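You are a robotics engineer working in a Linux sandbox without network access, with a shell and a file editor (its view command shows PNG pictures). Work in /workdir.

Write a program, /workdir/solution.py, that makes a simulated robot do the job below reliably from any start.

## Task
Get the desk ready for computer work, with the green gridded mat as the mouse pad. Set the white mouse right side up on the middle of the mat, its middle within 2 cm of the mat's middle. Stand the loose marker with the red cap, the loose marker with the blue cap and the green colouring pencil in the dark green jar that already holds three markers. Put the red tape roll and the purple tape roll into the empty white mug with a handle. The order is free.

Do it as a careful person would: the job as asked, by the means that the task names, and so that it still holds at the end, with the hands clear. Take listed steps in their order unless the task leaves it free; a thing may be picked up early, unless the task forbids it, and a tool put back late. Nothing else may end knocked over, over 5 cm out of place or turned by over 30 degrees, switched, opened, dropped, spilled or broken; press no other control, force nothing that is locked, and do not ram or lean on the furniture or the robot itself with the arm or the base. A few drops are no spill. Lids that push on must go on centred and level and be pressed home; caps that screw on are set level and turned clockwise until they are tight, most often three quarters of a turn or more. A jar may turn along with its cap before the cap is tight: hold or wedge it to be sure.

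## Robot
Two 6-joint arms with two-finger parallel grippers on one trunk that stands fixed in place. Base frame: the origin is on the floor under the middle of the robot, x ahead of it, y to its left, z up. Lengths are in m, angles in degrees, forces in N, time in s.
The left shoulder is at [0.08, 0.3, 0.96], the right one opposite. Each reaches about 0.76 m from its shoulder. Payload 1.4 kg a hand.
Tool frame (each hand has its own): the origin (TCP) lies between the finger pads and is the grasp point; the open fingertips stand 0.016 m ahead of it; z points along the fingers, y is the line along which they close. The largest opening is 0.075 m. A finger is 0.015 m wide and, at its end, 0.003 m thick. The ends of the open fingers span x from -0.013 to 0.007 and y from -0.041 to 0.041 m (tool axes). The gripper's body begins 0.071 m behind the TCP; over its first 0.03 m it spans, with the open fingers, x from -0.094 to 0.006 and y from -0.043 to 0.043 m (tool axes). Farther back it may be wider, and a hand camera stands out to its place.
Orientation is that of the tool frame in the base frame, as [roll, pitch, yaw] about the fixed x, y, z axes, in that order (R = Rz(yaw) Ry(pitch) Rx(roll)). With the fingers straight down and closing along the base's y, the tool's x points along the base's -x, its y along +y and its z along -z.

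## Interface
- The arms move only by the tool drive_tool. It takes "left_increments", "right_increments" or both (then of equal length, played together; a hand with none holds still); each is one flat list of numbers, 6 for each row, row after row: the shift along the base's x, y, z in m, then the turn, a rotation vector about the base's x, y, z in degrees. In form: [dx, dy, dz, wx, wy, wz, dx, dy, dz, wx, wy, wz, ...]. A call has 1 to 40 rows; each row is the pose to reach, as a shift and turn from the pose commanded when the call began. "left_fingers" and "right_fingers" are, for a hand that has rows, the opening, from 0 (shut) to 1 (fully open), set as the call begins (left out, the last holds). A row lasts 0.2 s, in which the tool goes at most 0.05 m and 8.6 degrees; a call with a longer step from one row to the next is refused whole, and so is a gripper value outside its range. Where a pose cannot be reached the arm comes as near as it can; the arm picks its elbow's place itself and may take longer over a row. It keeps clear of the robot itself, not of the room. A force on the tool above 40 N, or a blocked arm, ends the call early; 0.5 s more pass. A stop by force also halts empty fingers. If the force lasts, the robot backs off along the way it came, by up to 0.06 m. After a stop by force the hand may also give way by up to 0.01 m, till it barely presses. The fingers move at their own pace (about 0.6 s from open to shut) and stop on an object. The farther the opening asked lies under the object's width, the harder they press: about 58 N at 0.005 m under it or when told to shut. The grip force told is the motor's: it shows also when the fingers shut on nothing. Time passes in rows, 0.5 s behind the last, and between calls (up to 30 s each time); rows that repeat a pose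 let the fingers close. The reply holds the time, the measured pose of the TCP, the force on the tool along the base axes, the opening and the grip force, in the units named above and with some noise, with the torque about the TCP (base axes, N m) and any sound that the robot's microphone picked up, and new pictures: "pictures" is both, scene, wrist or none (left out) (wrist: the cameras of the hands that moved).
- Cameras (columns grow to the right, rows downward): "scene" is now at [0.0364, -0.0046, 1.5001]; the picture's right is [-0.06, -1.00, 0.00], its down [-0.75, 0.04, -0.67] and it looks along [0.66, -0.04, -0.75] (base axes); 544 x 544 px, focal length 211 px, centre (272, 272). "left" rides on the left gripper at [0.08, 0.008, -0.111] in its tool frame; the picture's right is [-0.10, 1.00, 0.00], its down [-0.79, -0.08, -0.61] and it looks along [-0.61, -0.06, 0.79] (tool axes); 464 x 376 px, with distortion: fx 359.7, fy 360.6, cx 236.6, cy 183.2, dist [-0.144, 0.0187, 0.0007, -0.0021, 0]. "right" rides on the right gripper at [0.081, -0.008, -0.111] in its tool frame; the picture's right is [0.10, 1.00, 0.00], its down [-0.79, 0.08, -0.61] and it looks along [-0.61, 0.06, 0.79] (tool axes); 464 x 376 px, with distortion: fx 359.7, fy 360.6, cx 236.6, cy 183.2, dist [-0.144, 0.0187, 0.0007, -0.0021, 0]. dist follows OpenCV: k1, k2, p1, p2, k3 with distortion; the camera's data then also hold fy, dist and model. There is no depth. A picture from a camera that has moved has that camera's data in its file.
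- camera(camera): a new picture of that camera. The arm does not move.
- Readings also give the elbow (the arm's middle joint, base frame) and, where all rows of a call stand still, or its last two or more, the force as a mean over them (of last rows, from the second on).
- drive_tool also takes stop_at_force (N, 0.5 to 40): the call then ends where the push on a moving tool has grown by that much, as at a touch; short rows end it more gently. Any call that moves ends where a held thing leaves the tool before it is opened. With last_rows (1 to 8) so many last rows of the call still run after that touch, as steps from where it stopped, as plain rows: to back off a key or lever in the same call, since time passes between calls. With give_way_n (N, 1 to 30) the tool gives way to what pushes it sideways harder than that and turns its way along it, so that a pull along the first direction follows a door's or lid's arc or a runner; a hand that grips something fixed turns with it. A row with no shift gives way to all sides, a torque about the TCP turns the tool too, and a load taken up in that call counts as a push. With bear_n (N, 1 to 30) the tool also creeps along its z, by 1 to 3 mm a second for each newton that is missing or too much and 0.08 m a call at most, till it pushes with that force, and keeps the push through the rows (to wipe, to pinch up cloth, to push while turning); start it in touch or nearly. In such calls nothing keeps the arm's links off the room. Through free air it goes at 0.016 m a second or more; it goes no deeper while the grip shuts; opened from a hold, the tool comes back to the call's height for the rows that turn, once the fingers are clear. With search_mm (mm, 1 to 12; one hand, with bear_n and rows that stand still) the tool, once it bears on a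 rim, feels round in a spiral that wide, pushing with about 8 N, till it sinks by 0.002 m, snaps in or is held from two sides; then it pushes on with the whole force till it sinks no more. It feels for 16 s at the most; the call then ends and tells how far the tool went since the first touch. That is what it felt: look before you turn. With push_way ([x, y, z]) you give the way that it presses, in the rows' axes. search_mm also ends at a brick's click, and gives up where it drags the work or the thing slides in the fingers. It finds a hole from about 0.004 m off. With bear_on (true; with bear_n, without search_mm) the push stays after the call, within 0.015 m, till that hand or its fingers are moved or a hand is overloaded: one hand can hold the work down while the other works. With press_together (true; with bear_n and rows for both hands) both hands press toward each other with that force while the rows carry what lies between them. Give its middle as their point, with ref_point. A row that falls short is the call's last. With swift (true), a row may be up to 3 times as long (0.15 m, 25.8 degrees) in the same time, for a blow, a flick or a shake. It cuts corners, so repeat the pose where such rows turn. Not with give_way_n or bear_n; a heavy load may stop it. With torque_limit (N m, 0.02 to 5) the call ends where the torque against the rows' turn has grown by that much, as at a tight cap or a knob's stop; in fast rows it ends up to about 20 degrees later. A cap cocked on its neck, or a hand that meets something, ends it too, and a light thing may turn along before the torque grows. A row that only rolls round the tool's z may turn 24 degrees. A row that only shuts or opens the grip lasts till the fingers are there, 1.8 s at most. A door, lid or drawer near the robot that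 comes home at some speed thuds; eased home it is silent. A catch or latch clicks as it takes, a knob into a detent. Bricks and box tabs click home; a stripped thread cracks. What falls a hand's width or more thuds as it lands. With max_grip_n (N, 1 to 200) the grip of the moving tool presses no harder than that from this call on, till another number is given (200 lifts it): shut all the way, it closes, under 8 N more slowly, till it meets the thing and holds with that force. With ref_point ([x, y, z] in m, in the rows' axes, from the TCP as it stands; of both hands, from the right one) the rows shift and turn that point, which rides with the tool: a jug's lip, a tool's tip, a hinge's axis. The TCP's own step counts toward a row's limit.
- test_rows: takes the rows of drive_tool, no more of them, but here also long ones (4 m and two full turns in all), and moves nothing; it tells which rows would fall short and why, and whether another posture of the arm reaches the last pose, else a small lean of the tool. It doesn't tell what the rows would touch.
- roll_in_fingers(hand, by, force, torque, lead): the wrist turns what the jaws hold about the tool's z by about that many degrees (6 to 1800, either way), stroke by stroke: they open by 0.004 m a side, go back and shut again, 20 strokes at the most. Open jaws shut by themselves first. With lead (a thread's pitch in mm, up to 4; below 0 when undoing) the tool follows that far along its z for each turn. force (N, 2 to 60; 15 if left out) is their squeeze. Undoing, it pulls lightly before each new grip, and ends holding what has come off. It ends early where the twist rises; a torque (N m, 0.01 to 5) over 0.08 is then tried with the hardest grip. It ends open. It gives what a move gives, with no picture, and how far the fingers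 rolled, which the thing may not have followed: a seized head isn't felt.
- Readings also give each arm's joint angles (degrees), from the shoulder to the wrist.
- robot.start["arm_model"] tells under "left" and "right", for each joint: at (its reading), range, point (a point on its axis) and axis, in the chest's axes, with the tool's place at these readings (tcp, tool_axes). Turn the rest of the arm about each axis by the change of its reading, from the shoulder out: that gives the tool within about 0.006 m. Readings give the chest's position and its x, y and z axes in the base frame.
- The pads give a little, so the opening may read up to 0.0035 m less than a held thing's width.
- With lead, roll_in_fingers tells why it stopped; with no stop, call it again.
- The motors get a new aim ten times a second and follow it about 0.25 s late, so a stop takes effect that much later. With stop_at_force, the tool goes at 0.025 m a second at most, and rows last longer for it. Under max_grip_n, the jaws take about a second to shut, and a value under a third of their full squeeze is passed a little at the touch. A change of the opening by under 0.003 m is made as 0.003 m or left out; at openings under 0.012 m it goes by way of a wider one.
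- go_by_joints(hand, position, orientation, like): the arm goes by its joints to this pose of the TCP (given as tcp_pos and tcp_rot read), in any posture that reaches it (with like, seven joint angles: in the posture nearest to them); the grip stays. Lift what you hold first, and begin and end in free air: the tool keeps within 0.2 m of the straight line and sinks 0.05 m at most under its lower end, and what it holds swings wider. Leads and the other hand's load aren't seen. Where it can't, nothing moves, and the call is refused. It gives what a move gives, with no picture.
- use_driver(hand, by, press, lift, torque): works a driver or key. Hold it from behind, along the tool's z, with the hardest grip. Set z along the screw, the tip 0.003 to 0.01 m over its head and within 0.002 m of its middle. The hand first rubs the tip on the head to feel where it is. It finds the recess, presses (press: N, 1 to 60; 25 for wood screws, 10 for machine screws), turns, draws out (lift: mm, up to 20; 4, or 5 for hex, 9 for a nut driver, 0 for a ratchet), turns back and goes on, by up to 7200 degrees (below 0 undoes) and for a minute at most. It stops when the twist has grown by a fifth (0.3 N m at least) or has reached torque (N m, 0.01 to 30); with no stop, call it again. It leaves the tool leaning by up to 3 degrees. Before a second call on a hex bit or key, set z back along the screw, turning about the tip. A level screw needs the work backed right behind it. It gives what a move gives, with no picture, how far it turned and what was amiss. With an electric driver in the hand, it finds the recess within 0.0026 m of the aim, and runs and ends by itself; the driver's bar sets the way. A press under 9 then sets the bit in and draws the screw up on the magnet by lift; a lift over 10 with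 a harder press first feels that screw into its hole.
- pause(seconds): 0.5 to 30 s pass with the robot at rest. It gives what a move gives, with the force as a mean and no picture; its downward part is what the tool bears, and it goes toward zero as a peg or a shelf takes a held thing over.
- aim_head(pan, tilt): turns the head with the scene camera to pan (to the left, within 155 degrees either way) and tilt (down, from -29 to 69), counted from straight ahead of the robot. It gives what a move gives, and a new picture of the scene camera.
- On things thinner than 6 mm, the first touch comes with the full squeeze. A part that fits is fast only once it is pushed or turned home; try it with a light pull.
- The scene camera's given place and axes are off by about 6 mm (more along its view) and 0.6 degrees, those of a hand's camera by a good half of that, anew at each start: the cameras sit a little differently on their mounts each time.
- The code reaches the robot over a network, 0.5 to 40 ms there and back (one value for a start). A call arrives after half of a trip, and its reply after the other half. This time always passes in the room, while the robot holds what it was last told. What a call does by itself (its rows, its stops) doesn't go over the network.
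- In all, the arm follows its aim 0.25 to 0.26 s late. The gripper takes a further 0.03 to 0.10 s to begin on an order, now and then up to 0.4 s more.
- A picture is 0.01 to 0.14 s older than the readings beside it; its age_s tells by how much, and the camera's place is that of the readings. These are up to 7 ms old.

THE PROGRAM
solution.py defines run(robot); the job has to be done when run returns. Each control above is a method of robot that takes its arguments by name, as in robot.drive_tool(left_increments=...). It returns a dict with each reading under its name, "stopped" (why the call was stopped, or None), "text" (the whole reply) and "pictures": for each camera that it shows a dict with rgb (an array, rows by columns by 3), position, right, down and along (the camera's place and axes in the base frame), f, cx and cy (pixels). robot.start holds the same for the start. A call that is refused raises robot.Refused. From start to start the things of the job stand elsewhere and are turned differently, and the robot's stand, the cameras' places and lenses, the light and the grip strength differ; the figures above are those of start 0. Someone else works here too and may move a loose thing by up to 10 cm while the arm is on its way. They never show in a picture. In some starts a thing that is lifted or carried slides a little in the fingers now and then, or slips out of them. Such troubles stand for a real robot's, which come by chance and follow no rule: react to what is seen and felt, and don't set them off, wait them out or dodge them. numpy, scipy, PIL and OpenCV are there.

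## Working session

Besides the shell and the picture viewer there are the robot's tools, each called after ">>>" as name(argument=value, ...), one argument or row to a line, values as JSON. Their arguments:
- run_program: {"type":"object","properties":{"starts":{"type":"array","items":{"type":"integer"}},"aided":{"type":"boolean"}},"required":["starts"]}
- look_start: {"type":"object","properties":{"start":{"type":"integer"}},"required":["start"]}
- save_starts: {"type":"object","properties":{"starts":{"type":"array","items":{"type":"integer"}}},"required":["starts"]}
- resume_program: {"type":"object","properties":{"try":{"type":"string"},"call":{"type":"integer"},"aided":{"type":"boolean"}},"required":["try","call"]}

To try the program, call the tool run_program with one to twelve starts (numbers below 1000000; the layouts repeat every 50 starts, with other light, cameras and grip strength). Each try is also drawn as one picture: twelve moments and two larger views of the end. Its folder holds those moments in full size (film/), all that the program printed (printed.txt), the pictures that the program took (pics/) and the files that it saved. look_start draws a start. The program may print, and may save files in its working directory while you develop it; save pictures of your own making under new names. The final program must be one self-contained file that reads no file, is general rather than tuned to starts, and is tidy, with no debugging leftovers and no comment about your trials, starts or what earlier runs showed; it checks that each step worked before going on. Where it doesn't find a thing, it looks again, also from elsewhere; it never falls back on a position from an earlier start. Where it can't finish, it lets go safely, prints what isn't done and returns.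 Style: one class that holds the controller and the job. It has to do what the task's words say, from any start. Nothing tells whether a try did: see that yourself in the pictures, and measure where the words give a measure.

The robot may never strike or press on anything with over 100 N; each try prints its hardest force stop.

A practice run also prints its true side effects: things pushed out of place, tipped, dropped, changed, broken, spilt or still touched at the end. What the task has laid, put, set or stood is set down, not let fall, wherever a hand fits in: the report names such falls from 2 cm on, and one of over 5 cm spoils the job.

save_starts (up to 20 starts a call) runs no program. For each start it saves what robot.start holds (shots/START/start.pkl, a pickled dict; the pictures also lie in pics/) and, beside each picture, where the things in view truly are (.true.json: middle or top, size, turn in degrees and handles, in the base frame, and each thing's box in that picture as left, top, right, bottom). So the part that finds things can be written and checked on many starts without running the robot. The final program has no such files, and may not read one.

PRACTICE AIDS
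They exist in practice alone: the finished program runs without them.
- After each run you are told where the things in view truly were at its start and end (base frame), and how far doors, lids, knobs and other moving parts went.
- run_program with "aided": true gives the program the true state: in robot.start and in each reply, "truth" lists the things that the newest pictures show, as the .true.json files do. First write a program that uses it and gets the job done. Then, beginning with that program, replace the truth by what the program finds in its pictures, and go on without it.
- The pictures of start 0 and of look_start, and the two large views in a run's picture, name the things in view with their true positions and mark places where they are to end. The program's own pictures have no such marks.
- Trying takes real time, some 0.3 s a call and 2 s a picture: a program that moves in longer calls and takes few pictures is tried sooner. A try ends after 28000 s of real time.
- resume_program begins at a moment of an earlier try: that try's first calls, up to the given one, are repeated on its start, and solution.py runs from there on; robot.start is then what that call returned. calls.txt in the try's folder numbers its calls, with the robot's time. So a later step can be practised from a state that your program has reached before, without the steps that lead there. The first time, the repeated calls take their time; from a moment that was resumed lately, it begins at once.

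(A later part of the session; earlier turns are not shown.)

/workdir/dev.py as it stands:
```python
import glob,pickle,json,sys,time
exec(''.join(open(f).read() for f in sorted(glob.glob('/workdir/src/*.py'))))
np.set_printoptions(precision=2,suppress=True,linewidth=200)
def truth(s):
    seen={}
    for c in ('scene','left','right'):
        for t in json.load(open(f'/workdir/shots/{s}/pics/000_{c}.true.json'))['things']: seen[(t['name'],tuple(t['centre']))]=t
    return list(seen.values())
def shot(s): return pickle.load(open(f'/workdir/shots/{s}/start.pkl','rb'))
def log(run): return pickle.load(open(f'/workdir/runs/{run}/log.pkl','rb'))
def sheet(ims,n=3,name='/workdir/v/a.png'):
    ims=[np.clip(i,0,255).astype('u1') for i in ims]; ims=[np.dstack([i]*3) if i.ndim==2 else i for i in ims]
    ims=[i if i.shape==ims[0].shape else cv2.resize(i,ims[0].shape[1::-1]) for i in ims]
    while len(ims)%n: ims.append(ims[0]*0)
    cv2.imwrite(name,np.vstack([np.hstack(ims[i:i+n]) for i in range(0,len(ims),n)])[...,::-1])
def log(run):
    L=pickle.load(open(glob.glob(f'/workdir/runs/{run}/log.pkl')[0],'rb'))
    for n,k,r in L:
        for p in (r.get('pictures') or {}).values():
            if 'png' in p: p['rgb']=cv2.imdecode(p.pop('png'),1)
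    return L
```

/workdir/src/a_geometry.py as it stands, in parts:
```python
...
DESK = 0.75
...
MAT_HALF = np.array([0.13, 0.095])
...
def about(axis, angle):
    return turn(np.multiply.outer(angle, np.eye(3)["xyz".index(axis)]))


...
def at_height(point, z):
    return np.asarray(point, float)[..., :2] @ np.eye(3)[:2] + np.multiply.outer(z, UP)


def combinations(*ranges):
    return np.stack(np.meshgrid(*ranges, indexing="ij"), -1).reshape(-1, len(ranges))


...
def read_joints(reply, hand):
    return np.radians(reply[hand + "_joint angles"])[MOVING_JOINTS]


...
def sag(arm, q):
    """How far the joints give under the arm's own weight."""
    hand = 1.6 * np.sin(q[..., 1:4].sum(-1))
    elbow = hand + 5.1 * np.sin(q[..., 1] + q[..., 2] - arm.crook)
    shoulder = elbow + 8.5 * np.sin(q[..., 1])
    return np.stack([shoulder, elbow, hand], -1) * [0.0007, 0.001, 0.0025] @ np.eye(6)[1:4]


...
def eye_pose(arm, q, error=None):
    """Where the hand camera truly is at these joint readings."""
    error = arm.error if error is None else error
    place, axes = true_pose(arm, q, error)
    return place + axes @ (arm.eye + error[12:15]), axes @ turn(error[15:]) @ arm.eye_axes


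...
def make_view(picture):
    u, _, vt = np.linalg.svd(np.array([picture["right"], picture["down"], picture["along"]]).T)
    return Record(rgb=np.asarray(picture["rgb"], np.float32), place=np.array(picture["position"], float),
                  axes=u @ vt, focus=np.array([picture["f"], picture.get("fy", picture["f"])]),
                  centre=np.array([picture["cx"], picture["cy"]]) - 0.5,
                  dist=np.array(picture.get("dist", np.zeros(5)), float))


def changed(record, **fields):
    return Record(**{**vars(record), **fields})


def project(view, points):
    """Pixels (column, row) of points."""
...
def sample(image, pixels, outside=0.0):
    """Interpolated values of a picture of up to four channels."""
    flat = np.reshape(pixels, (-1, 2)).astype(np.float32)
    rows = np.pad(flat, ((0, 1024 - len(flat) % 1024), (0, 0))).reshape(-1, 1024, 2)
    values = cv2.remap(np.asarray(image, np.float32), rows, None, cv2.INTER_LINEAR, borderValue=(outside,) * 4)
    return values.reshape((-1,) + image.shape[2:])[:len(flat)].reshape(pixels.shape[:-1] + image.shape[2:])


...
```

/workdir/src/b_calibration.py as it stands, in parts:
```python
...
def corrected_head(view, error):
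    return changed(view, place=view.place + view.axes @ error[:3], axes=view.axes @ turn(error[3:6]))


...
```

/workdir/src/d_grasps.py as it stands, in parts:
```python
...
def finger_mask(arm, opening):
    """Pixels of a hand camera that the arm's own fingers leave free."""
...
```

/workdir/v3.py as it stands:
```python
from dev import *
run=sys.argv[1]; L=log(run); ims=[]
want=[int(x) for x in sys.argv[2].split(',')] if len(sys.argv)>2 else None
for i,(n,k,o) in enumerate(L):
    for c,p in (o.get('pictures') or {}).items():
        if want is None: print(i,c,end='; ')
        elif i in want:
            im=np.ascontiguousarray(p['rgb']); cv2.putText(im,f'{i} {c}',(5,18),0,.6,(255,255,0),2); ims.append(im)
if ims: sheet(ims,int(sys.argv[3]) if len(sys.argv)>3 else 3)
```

View /workdir/start0/pics/000_scene.png

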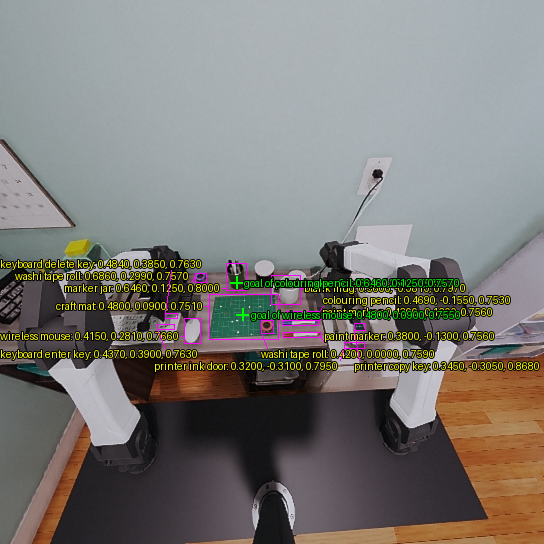

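View /workdir/runs/006_start2/film.png

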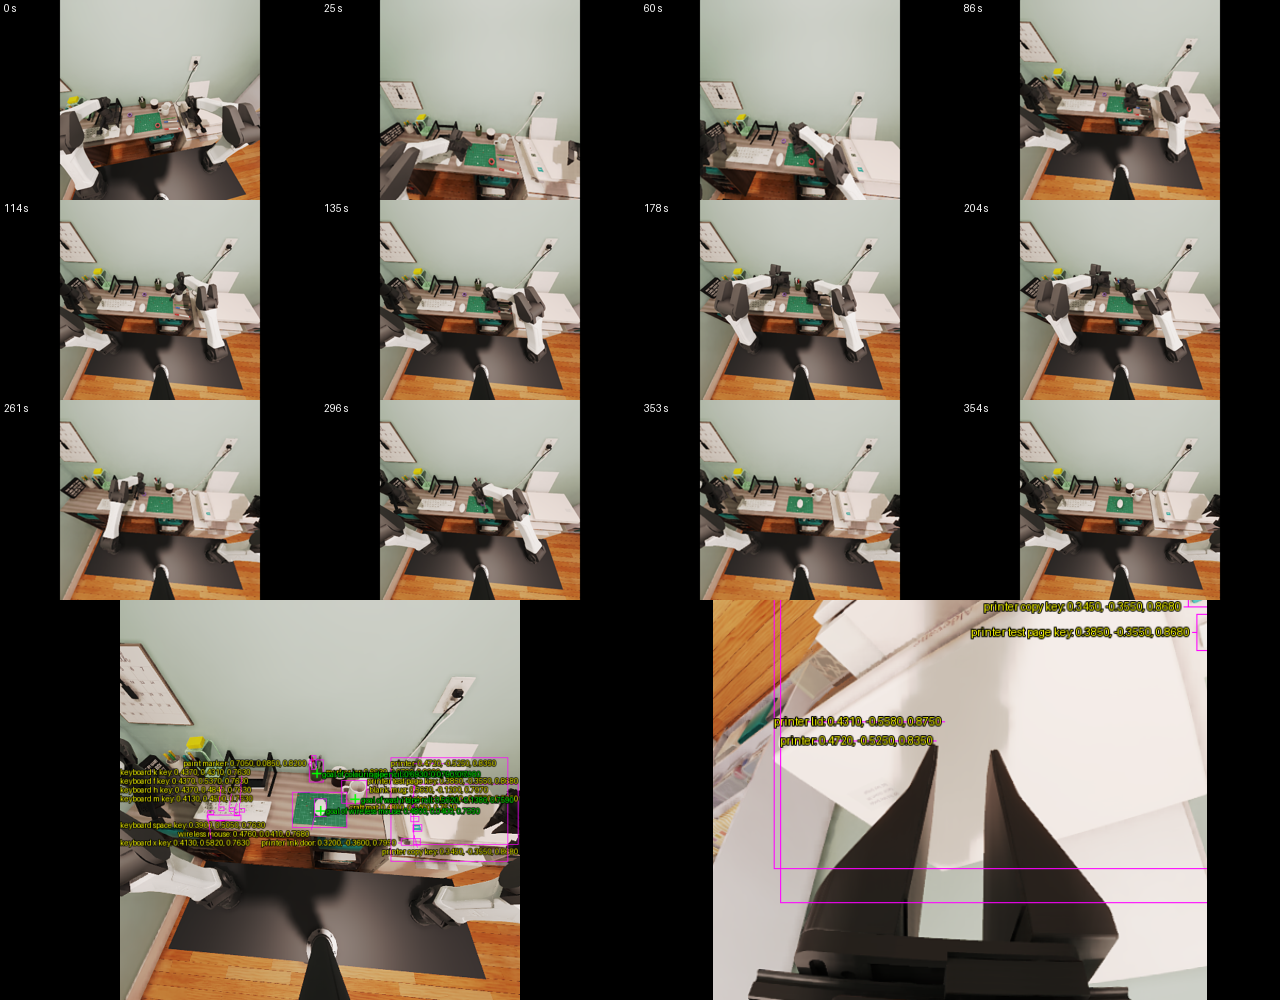

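```bash
cd /workdir && cat runs/006_start2/dbg.txt | cut -c1-220 | head -90; python3 v3.py 006_start2; cat p2.py; cat runs/006_start2/printed.txt | head -20
```

```text
[1] [(' mouse', [416, 210, 766], -85.0, 0), ('marker', [367, -175, 756], 83.0, 0), ('er jar', [693, 79, 800], 87.0, 0), ('marker', [442, -186, 756], 84.0, 0), ('pencil', [480, -179, 753], 90.0, 0), ('e roll', [420, -50, 
[9]  pick r0 right errs [1.9 1.1 1.8] [ 0.3  0.7 -1.1] [-0.1 -0.1  0.2] [0.1, -0.4, 1.4] closed [-0.1 -0.1  0.2] 0.0108 55.8 [0.7, -1.3, 3.2]
[13]  in hand washi tape roll [ -0.8 -21.4  14.5] expected [  0.3 -16.5  13.9] yaw/tilt 91.0 1 w 0.0108
[16]  in hand washi tape roll [  0.7 -13.8  16.2] expected [  0.3 -16.5  13.9] yaw/tilt -47.0 10 w 0.0108
[16]  mug stroke [[ 0.563 -0.122  0.891]
 [ 0.563 -0.122  0.811]] 7.277936901711278 [-0.259  0.168 -0.951]
[18]   down 0.01 [ 0.  -2.   1.4] [-5.7, -2.5, 0.4]
[19]   down 0.005 [ 0.1 -0.4  1.5] [-8.0, -2.2, 2.9]
[20]   down 0.0 [1.8 1.1 6.8] [-1.0, -0.1, 1.5]
[22]  in hand blank mug [ 4.6 -6.4 16.6] expected [  0.3 -16.5  13.9] yaw/tilt 90.0 9 w 0.0108
[27] [('e roll', [563, -145, 763], -46.0, 0), ('nk mug', [563, -120, 797], 85.0, 0), ('e roll', [588, 220, 757], -12.0, 0)]
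[33]  pick m0 right errs [ 0.2  0.6 -1.2] [ 0.2  0.6 -1.2] [0.5 0.6 2.1] [1.3, 1.1, 4.3] closed [0.1 1.2 2.1] 0.0125 56.0 [1.6, 1.6, 3.1]
[37]  in hand paint marker [53.8 -5.  17. ] expected [53.7  0.  16.6] yaw/tilt 83.0 0 w 0.0123
[39]  in hand paint marker [60.4  0.7 19.4] expected [53.7  0.  16.6] yaw/tilt 2.0 89 w 0.0123
[44]   down 0.3 [ 0.   0.3 -1.2] [-7.5, -4.2, 1.8]
[45]   down 0.6 [-0.5 -0.5 -0.4] [-0.9, -0.8, 2.1]
[46]   down 0.9 [-0.4  0.5  0.9] [-3.0, -1.1, 2.0]
[47]   down 1.0 [1.  1.1 6.4] [-5.4, -4.4, 2.2]
[49]  in hand paint marker [61.1 -0.9 18.9] expected [53.7  0.  16.6] yaw/tilt -22.0 90 w 0.0123
[54] [('marker', [679, 70, 824], -27.0, 90), ('er jar', [693, 79, 800], 87.0, 0), ('marker', [442, -186, 756], 84.0, 0), ('pencil', [480, -179, 753], 90.0, 0), ('marker', [692, 90, 824], 86.0, 9), ('marker', [706, 70, 82
[60]  pick m1 right errs [ 0.  -0.5  0.2] [ 0.  -0.5  0.2] [-0.3  0.5  2.7] [-3.6, -1.1, 2.4] closed [-0.6  0.3  3. ] 0.0123 56.1 [1.3, 0.8, 2.9]
[64]  in hand paint marker [54.3 -5.7 17.8] expected [52.7  0.  17.4] yaw/tilt 84.0 0 w 0.0123
[66]  in hand paint marker [61.3 -0.9 18.2] expected [52.7  0.  17.4] yaw/tilt 9.0 89 w 0.0123
[71]   down 0.3 [-1.1 -0.5 -0. ] [-1.7, -1.3, 3.2]
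[72]   down 0.6 [-1.   0.  -0.7] [-0.2, 0.8, 2.4]
[73]   down 0.9 [-0.1  0.6  0.7] [-8.1, -5.3, 2.3]
[74]   down 1.0 [0.7 0.7 6.7] [-4.8, -2.7, 3.6]
[76]  in hand paint marker [61.3  1.  18.9] expected [52.7  0.  17.4] yaw/tilt -29.0 90 w 0.0123
[81] [('marker', [705, 85, 820], 52.0, 65), ('er jar', [693, 79, 800], 87.0, 0), ('marker', [677, 70, 824], 161.0, 91), ('pencil', [480, -179, 753], 90.0, 0), ('marker', [686, 98, 824], 85.0, 14), ('marker', [710, 63, 82
[90]  pick pencil right errs [-0.6  0.4 -3.3] [ 0.8  0.1 -0.3] [2.1 1.4 4.4] [-2.1, -1.6, 3.6] closed [0.1 0.5 3.5] 0.0059 55.8 [-5.4, -3.1, 2.5]
[94]  in hand colouring pencil [62.6 -4.1 34.6] expected [60.7 -0.  34. ] yaw/tilt 90.0 5 w 0.0059
[96]  in hand colouring pencil [69.5  0.1 34.3] expected [60.7 -0.  34. ] yaw/tilt 7.0 89 w 0.0059
[101]   down 0.3 [-0.5 -1.1  2. ] [-3.7, -1.0, 1.6]
[102]   down 0.6 [-2.1  1.8  1.9] [1.4, 0.1, 1.0]
[103]   down 0.9 [-0.2 -0.9  0.8] [-0.2, 0.4, 1.4]
[104]   down 1.0 [-0.2  1.   6.1] [1.6, 0.7, 2.3]
[106]  in hand colouring pencil [67.9 -2.5 34.9] expected [60.7 -0.  34. ] yaw/tilt -17.0 89 w 0.0059
[111] [('marker', [705, 85, 820], 54.0, 65), ('er jar', [693, 79, 800], 87.0, 0), ('marker', [680, 72, 824], -85.0, 90), ('pencil', [672, 68, 833], -64.0, 90), ('marker', [685, 98, 824], 86.0, 13), ('marker', [711, 63, 8
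[118]  pick r1 left errs [ 0.4 -0.4  0.2] [ 0.4 -0.4  0.2] [0.7 1.1 1. ] [-2.6, -0.2, 2.0] closed [1.1 4.  1.1] 0.011 55.6 [3.8, 0.1, 2.8]
[122]  in hand washi tape roll [ -2.3 -16.   14.6] expected [  1.7 -16.5  14.3] yaw/tilt -8.0 1 w 0.011
[126]   lay [-0.  -0.2 -0.1]
[132] relay [0.455 0.018 0.759]
[138]  pick r1 right errs [-1.   1.1  0. ] [-1.   1.1  0. ] [-0.2  1.4  2.2] [-0.7, 0.8, 2.5] closed [-0.3  0.5  1.3] 0.0106 56.2 [-0.7, 1.0, 2.7]
[142]  in hand washi tape roll [ -3.2 -18.1  15.6] expected [  0.7 -16.5  15. ] yaw/tilt 19.0 2 w 0.0106
[148]  in hand washi tape roll [  1.2 -15.1  17.3] expected [  0.7 -16.5  15. ] yaw/tilt -38.0 10 w 0.0106
[148]  mug stroke [[ 0.563 -0.122  0.892]
 [ 0.563 -0.122  0.812]] 3.777936901711275 [-0.259  0.168 -0.951]
[150]   down 0.01 [-0.2 -2.   1.7] [2.4, 1.2, 1.2]
[151]   down 0.005 [-1.3 -0.8  1.1] [0.3, 0.5, 1.9]
[152]   down 0.0 [-0.3 -1.   4.5] [-5.1, -1.9, 1.6]
[154]  in hand washi tape roll [ -0.6 -15.2  16.2] expected [  0.7 -16.5  15. ] yaw/tilt -38.0 9 w 0.0106
[159] [('e roll', [563, -145, 763], -46.0, 0), ('nk mug', [563, -120, 797], 85.0, 0), ('e roll', [558, -135, 778], -37.0, 0)]
[166]  pick mouse left errs [-0.9  0.  -0.2] [-0.9  0.  -0.2] [-0.9 -0.1  1. ] [-2.8, 0.2, 3.6] closed [-0.5 -0.3  1.1] 0.057 56.3 [-1.8, 0.3, 3.0]
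[170]  in hand wireless mouse [-3.5 -0.4  5. ] expected [-3.   0.   4.8] yaw/tilt -85.0 0 w 0.057
[177]   lay [-0.9  1.8  0.1]
[183] [(' mouse', [476, 41, 768], -90.0, 0), ('marker', [705, 85, 820], 54.0, 65), ('er jar', [693, 79, 800], 87.0, 0), ('e roll', [563, -145, 763], -46.0, 0), ('nk mug', [563, -120, 797], 85.0, 0), ('e roll', [558, -135
1 scene; 3 right; 12 right; 13 scene; 15 right; 16 scene; 21 right; 22 scene; 24 right; 26 right; 27 scene; 29 right; 36 right; 37 scene; 39 scene; 41 left; 43 left; 48 left; 49 scene; 51 left; 53 left; 54 scene; 56 right; 63 right; 64 scene; 66 scene; 68 left; 70 left; 75 left; 76 scene; 78 left; 80 left; 81 scene; 83 right; 93 right; 94 scene; 96 scene; 98 left; 100 left; 105 left; 106 scene; 108 left; 110 left; 111 scene; 114 left; 121 left; 122 scene; 130 left; 132 scene; 134 right; 141 right; 142 scene; 147 right; 148 scene; 153 right; 154 scene; 156 right; 158 right; 159 scene; 162 left; 169 left; 170 scene; 181 left; 183 scene; from p1 import *
arms,mat,he,n=pickle.load(open('runs/005_start2/state.pkl','rb')); S,P=pickle.load(open('sag.pkl','rb'))
for a in arms: a.load=NO_LOAD; a.error=fit_arm(a,[s[:3] for s in S[a.hand]]) *np.r_[np.ones(12),np.ones(6)] if 0 else a.error
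L=log('006_start2'); hv=corrected_head(make_view(L[1][2]['pictures']['scene']),he); tone=desk_tone(hv,mat)
th=true_things(L[1][2]['truth']); th['mug'].place=th['mug'].place-th['mug'].axes[:,0]*.0185
def view(i):
    o=L[i][2]; c=[c for c in o['pictures']][0]; a=arms[c=='right']; q=read_joints(o,c); q=q-sag(a,q); p,R=eye_pose(a,q)
    return painted(changed(make_view(o['pictures'][c]),place=p,axes=R),tone,finger_mask(a,o[c+'_grip_width']))
D={t.name:t for t in TH}
jobs=[(3,'red roll','r0'),(114,'purple','r1'),(29,'red m','m0'),(56,'blue m','m1'),(83,'pencil','pencil'),(162,'mouse','mouse'),(26,'mug','mug'),(41,'jar','jar'),(158,'candle',None)]
if __name__=='__main__':
  ims=[]
  for i,n,k in jobs:
    v=view(i); u=th[k] if k else Record(place=np.array([.66,-.045,.79]),axes=np.eye(3)); t=changed(D[n],place=u.place+[-.0025,0,0]+(np.array([.003,.011,0]) if n=='mug' else 0),axes=u.axes)
    r=search_near(v,t,np.r_[sliding(t.shape),[[0,0,.001,0,0,0]]],4); print(n,round(r.score,2),round(r.seen,2),(r.place-t.place)*1000)
    c=project(v,r.place if t.shape.kind!='pen' else r.place+r.axes[:,0]*.045); z=3 if t.shape in(ROLL,) else 2.2 if t.shape.kind in('pen','mouse') else 1.7
    M=np.array([[z,0,230-z*c[0]],[0,z,230-z*max(c[1],230/z)]]); im=cv2.warpAffine(v.rgb,M,(460,460),flags=cv2.INTER_CUBIC).clip(0,255).astype('u1')
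    draw(im,v,r,lambda p:p*z+M[:,2]); ims.append(im)
  sheet(ims,3)
```

```bash
cd /workdir && python3 v3.py 006_start2 15,26,147,158,41,43,48,53,98,110,12,36 4
```

```text
(no output)
```

View /workdir/v/a.png

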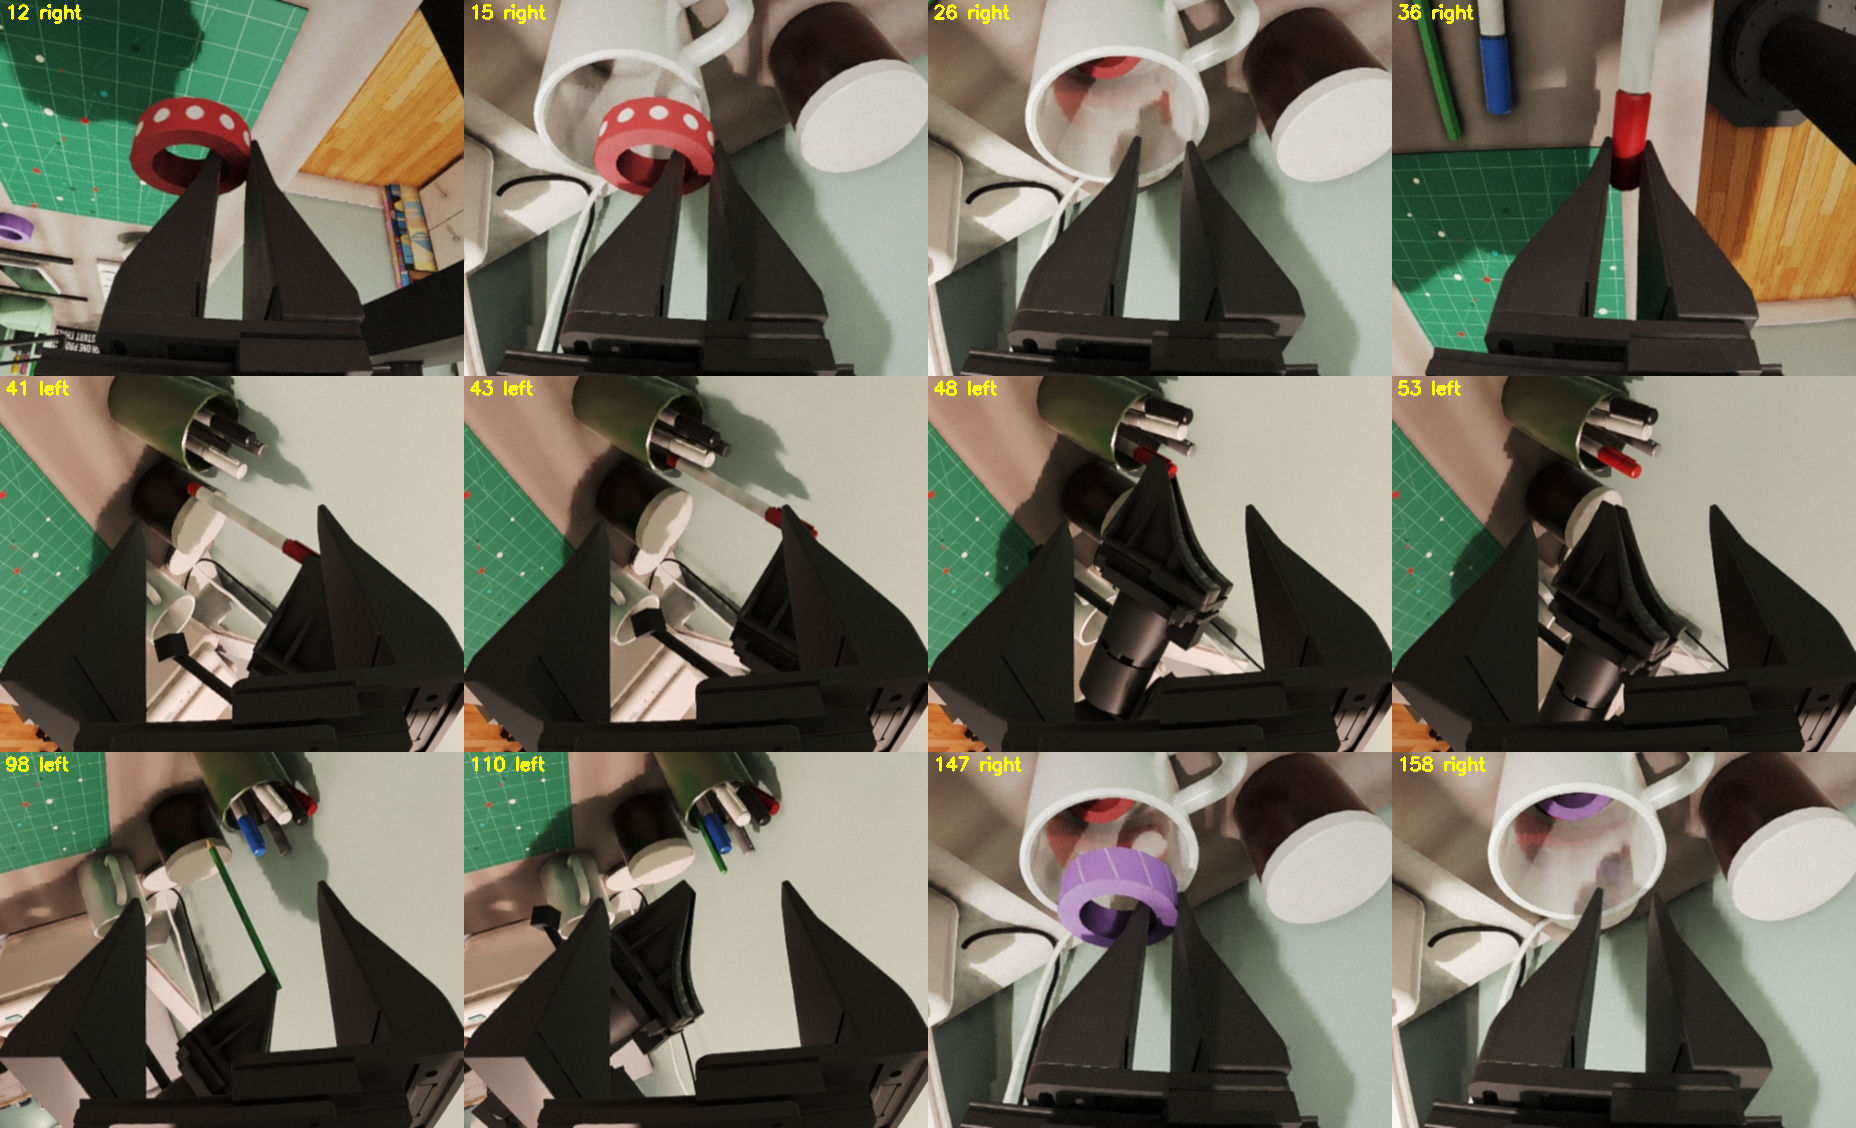

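```bash
cd /workdir && cat > p5.py <<'E'
from dev import *
# colour of the desk ring in each camera at the start shots (poses uncalibrated, so only rough) and in run 005
L=log('005_start2'); arms,mat,he,n=pickle.load(open('runs/005_start2/state.pkl','rb'))
local = combinations(np.arange(-0.17, 0.17, 0.004), np.arange(-0.14, 0.14, 0.004))
beyond = (np.abs(local) - MAT_HALF).max(1)
ring = at_height(mat, DESK) + at_height(local[(beyond > 0.008) & (beyond < 0.035)], 0.0) @ about("z", mat[2]).T
for i,(n,k,o) in enumerate(L):
    for c,p in (o.get('pictures') or {}).items():
        v=make_view(p)
        if c=='scene': v=corrected_head(v,he); free=np.ones(v.rgb.shape[:2])
        else:
            a=arms[c=='right']; a.lens.rgb=v.rgb; q=read_joints(o,c); pl,R=eye_pose(a,q-sag(a,q)); v=changed(v,place=pl,axes=R); free=finger_mask(a,.075)
        px=project(v,ring); ok=sample(free,px)>.99
        if ok.sum()>50:
            t=np.log(np.median(sample(v.rgb,px)[ok],0)+6); print(i,c,ok.sum(),'light %.2f warm %.2f cool %.2f'%(t.mean(),t[0]-t[1],t[2]-t[1]),'mean',v.rgb.mean().round())
E
python3 p5.py
```

```text
0 scene 1811 light 5.01 warm 0.18 cool -0.13 mean 147.0
0 right 203 light 5.00 warm 0.18 cool -0.13 mean 102.0
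0 left 353 light 5.20 warm 0.12 cool -0.10 mean 111.0
5 scene 1811 light 5.02 warm 0.18 cool -0.12 mean 145.0
8 scene 1811 light 5.03 warm 0.17 cool -0.13 mean 132.0
9 scene 1811 light 5.03 warm 0.18 cool -0.13 mean 146.0
10 scene 1811 light 4.99 warm 0.18 cool -0.13 mean 136.0
11 scene 1811 light 4.97 warm 0.18 cool -0.13 mean 162.0
12 scene 1811 light 4.98 warm 0.19 cool -0.13 mean 163.0
13 scene 1811 light 4.98 warm 0.19 cool -0.13 mean 167.0Traceback (most recent call last):
  File "/workdir/p5.py", line 12, in <module>
    a=arms[c=='right']; a.lens.rgb=v.rgb; q=read_joints(o,c); pl,R=eye_pose(a,q-sag(a,q)); v=changed(v,place=pl,axes=R); free=finger_mask(a,.075)
                                            ~~~~~~~~~~~^^^^^
  File "<string>", line 103, in read_joints
KeyError: 'left_joint angles'
```

```bash
cd /workdir && sed -i 's/for i,(n,k,o) in enumerate(L):/cur={}\nfor i,(n,k,o) in enumerate(L):\n    cur={**cur,**o}/; s/read_joints(o,c)/read_joints(cur,c)/' p5.py && python3 p5.py | tail -22; python3 - <<'E'
from dev import *
L=log('005_start2'); print([ (i,n,list(o['pictures'])) for i,(n,k,o) in enumerate(L) if o.get('pictures')][7:12]); print(L[15][2]['text']); print(L[15][2].keys())
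E
```

```text
8 scene 1811 light 5.03 warm 0.17 cool -0.13 mean 132.0
9 scene 1811 light 5.03 warm 0.18 cool -0.13 mean 146.0
10 scene 1811 light 4.99 warm 0.18 cool -0.13 mean 136.0
11 scene 1811 light 4.97 warm 0.18 cool -0.13 mean 162.0
12 scene 1811 light 4.98 warm 0.19 cool -0.13 mean 163.0
13 scene 1811 light 4.98 warm 0.19 cool -0.13 mean 167.0
15 left 1155 light 5.22 warm 0.13 cool -0.15 mean 110.0
17 left 758 light 5.15 warm 0.19 cool -0.16 mean 106.0
19 left 1104 light 5.03 warm 0.22 cool -0.16 mean 92.0
21 left 954 light 4.75 warm 0.17 cool -0.22 mean 77.0
23 left 815 light 5.14 warm 0.17 cool -0.15 mean 117.0
25 left 1237 light 5.16 warm 0.19 cool -0.17 mean 133.0
27 left 1079 light 5.13 warm 0.21 cool -0.16 mean 106.0
29 left 988 light 5.14 warm 0.17 cool -0.16 mean 110.0
32 right 970 light 5.14 warm 0.08 cool -0.11 mean 97.0
34 right 1053 light 5.03 warm 0.11 cool -0.13 mean 90.0
36 right 881 light 5.10 warm 0.12 cool -0.13 mean 92.0
38 right 943 light 5.02 warm 0.12 cool -0.13 mean 87.0
40 right 1081 light 5.12 warm 0.09 cool -0.12 mean 105.0
42 right 977 light 5.01 warm 0.10 cool -0.13 mean 101.0
44 right 1186 light 5.04 warm 0.13 cool -0.13 mean 94.0
46 right 1097 light 5.11 warm 0.11 cool -0.13 mean 105.0
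[(13, 'aim_head', ['scene']), (15, 'camera', ['left']), (17, 'camera', ['left']), (19, 'camera', ['left']), (21, 'camera', ['left'])]
taken
dict_keys(['stopped', 'text', 'taken', 'truth', 'pictures'])
```

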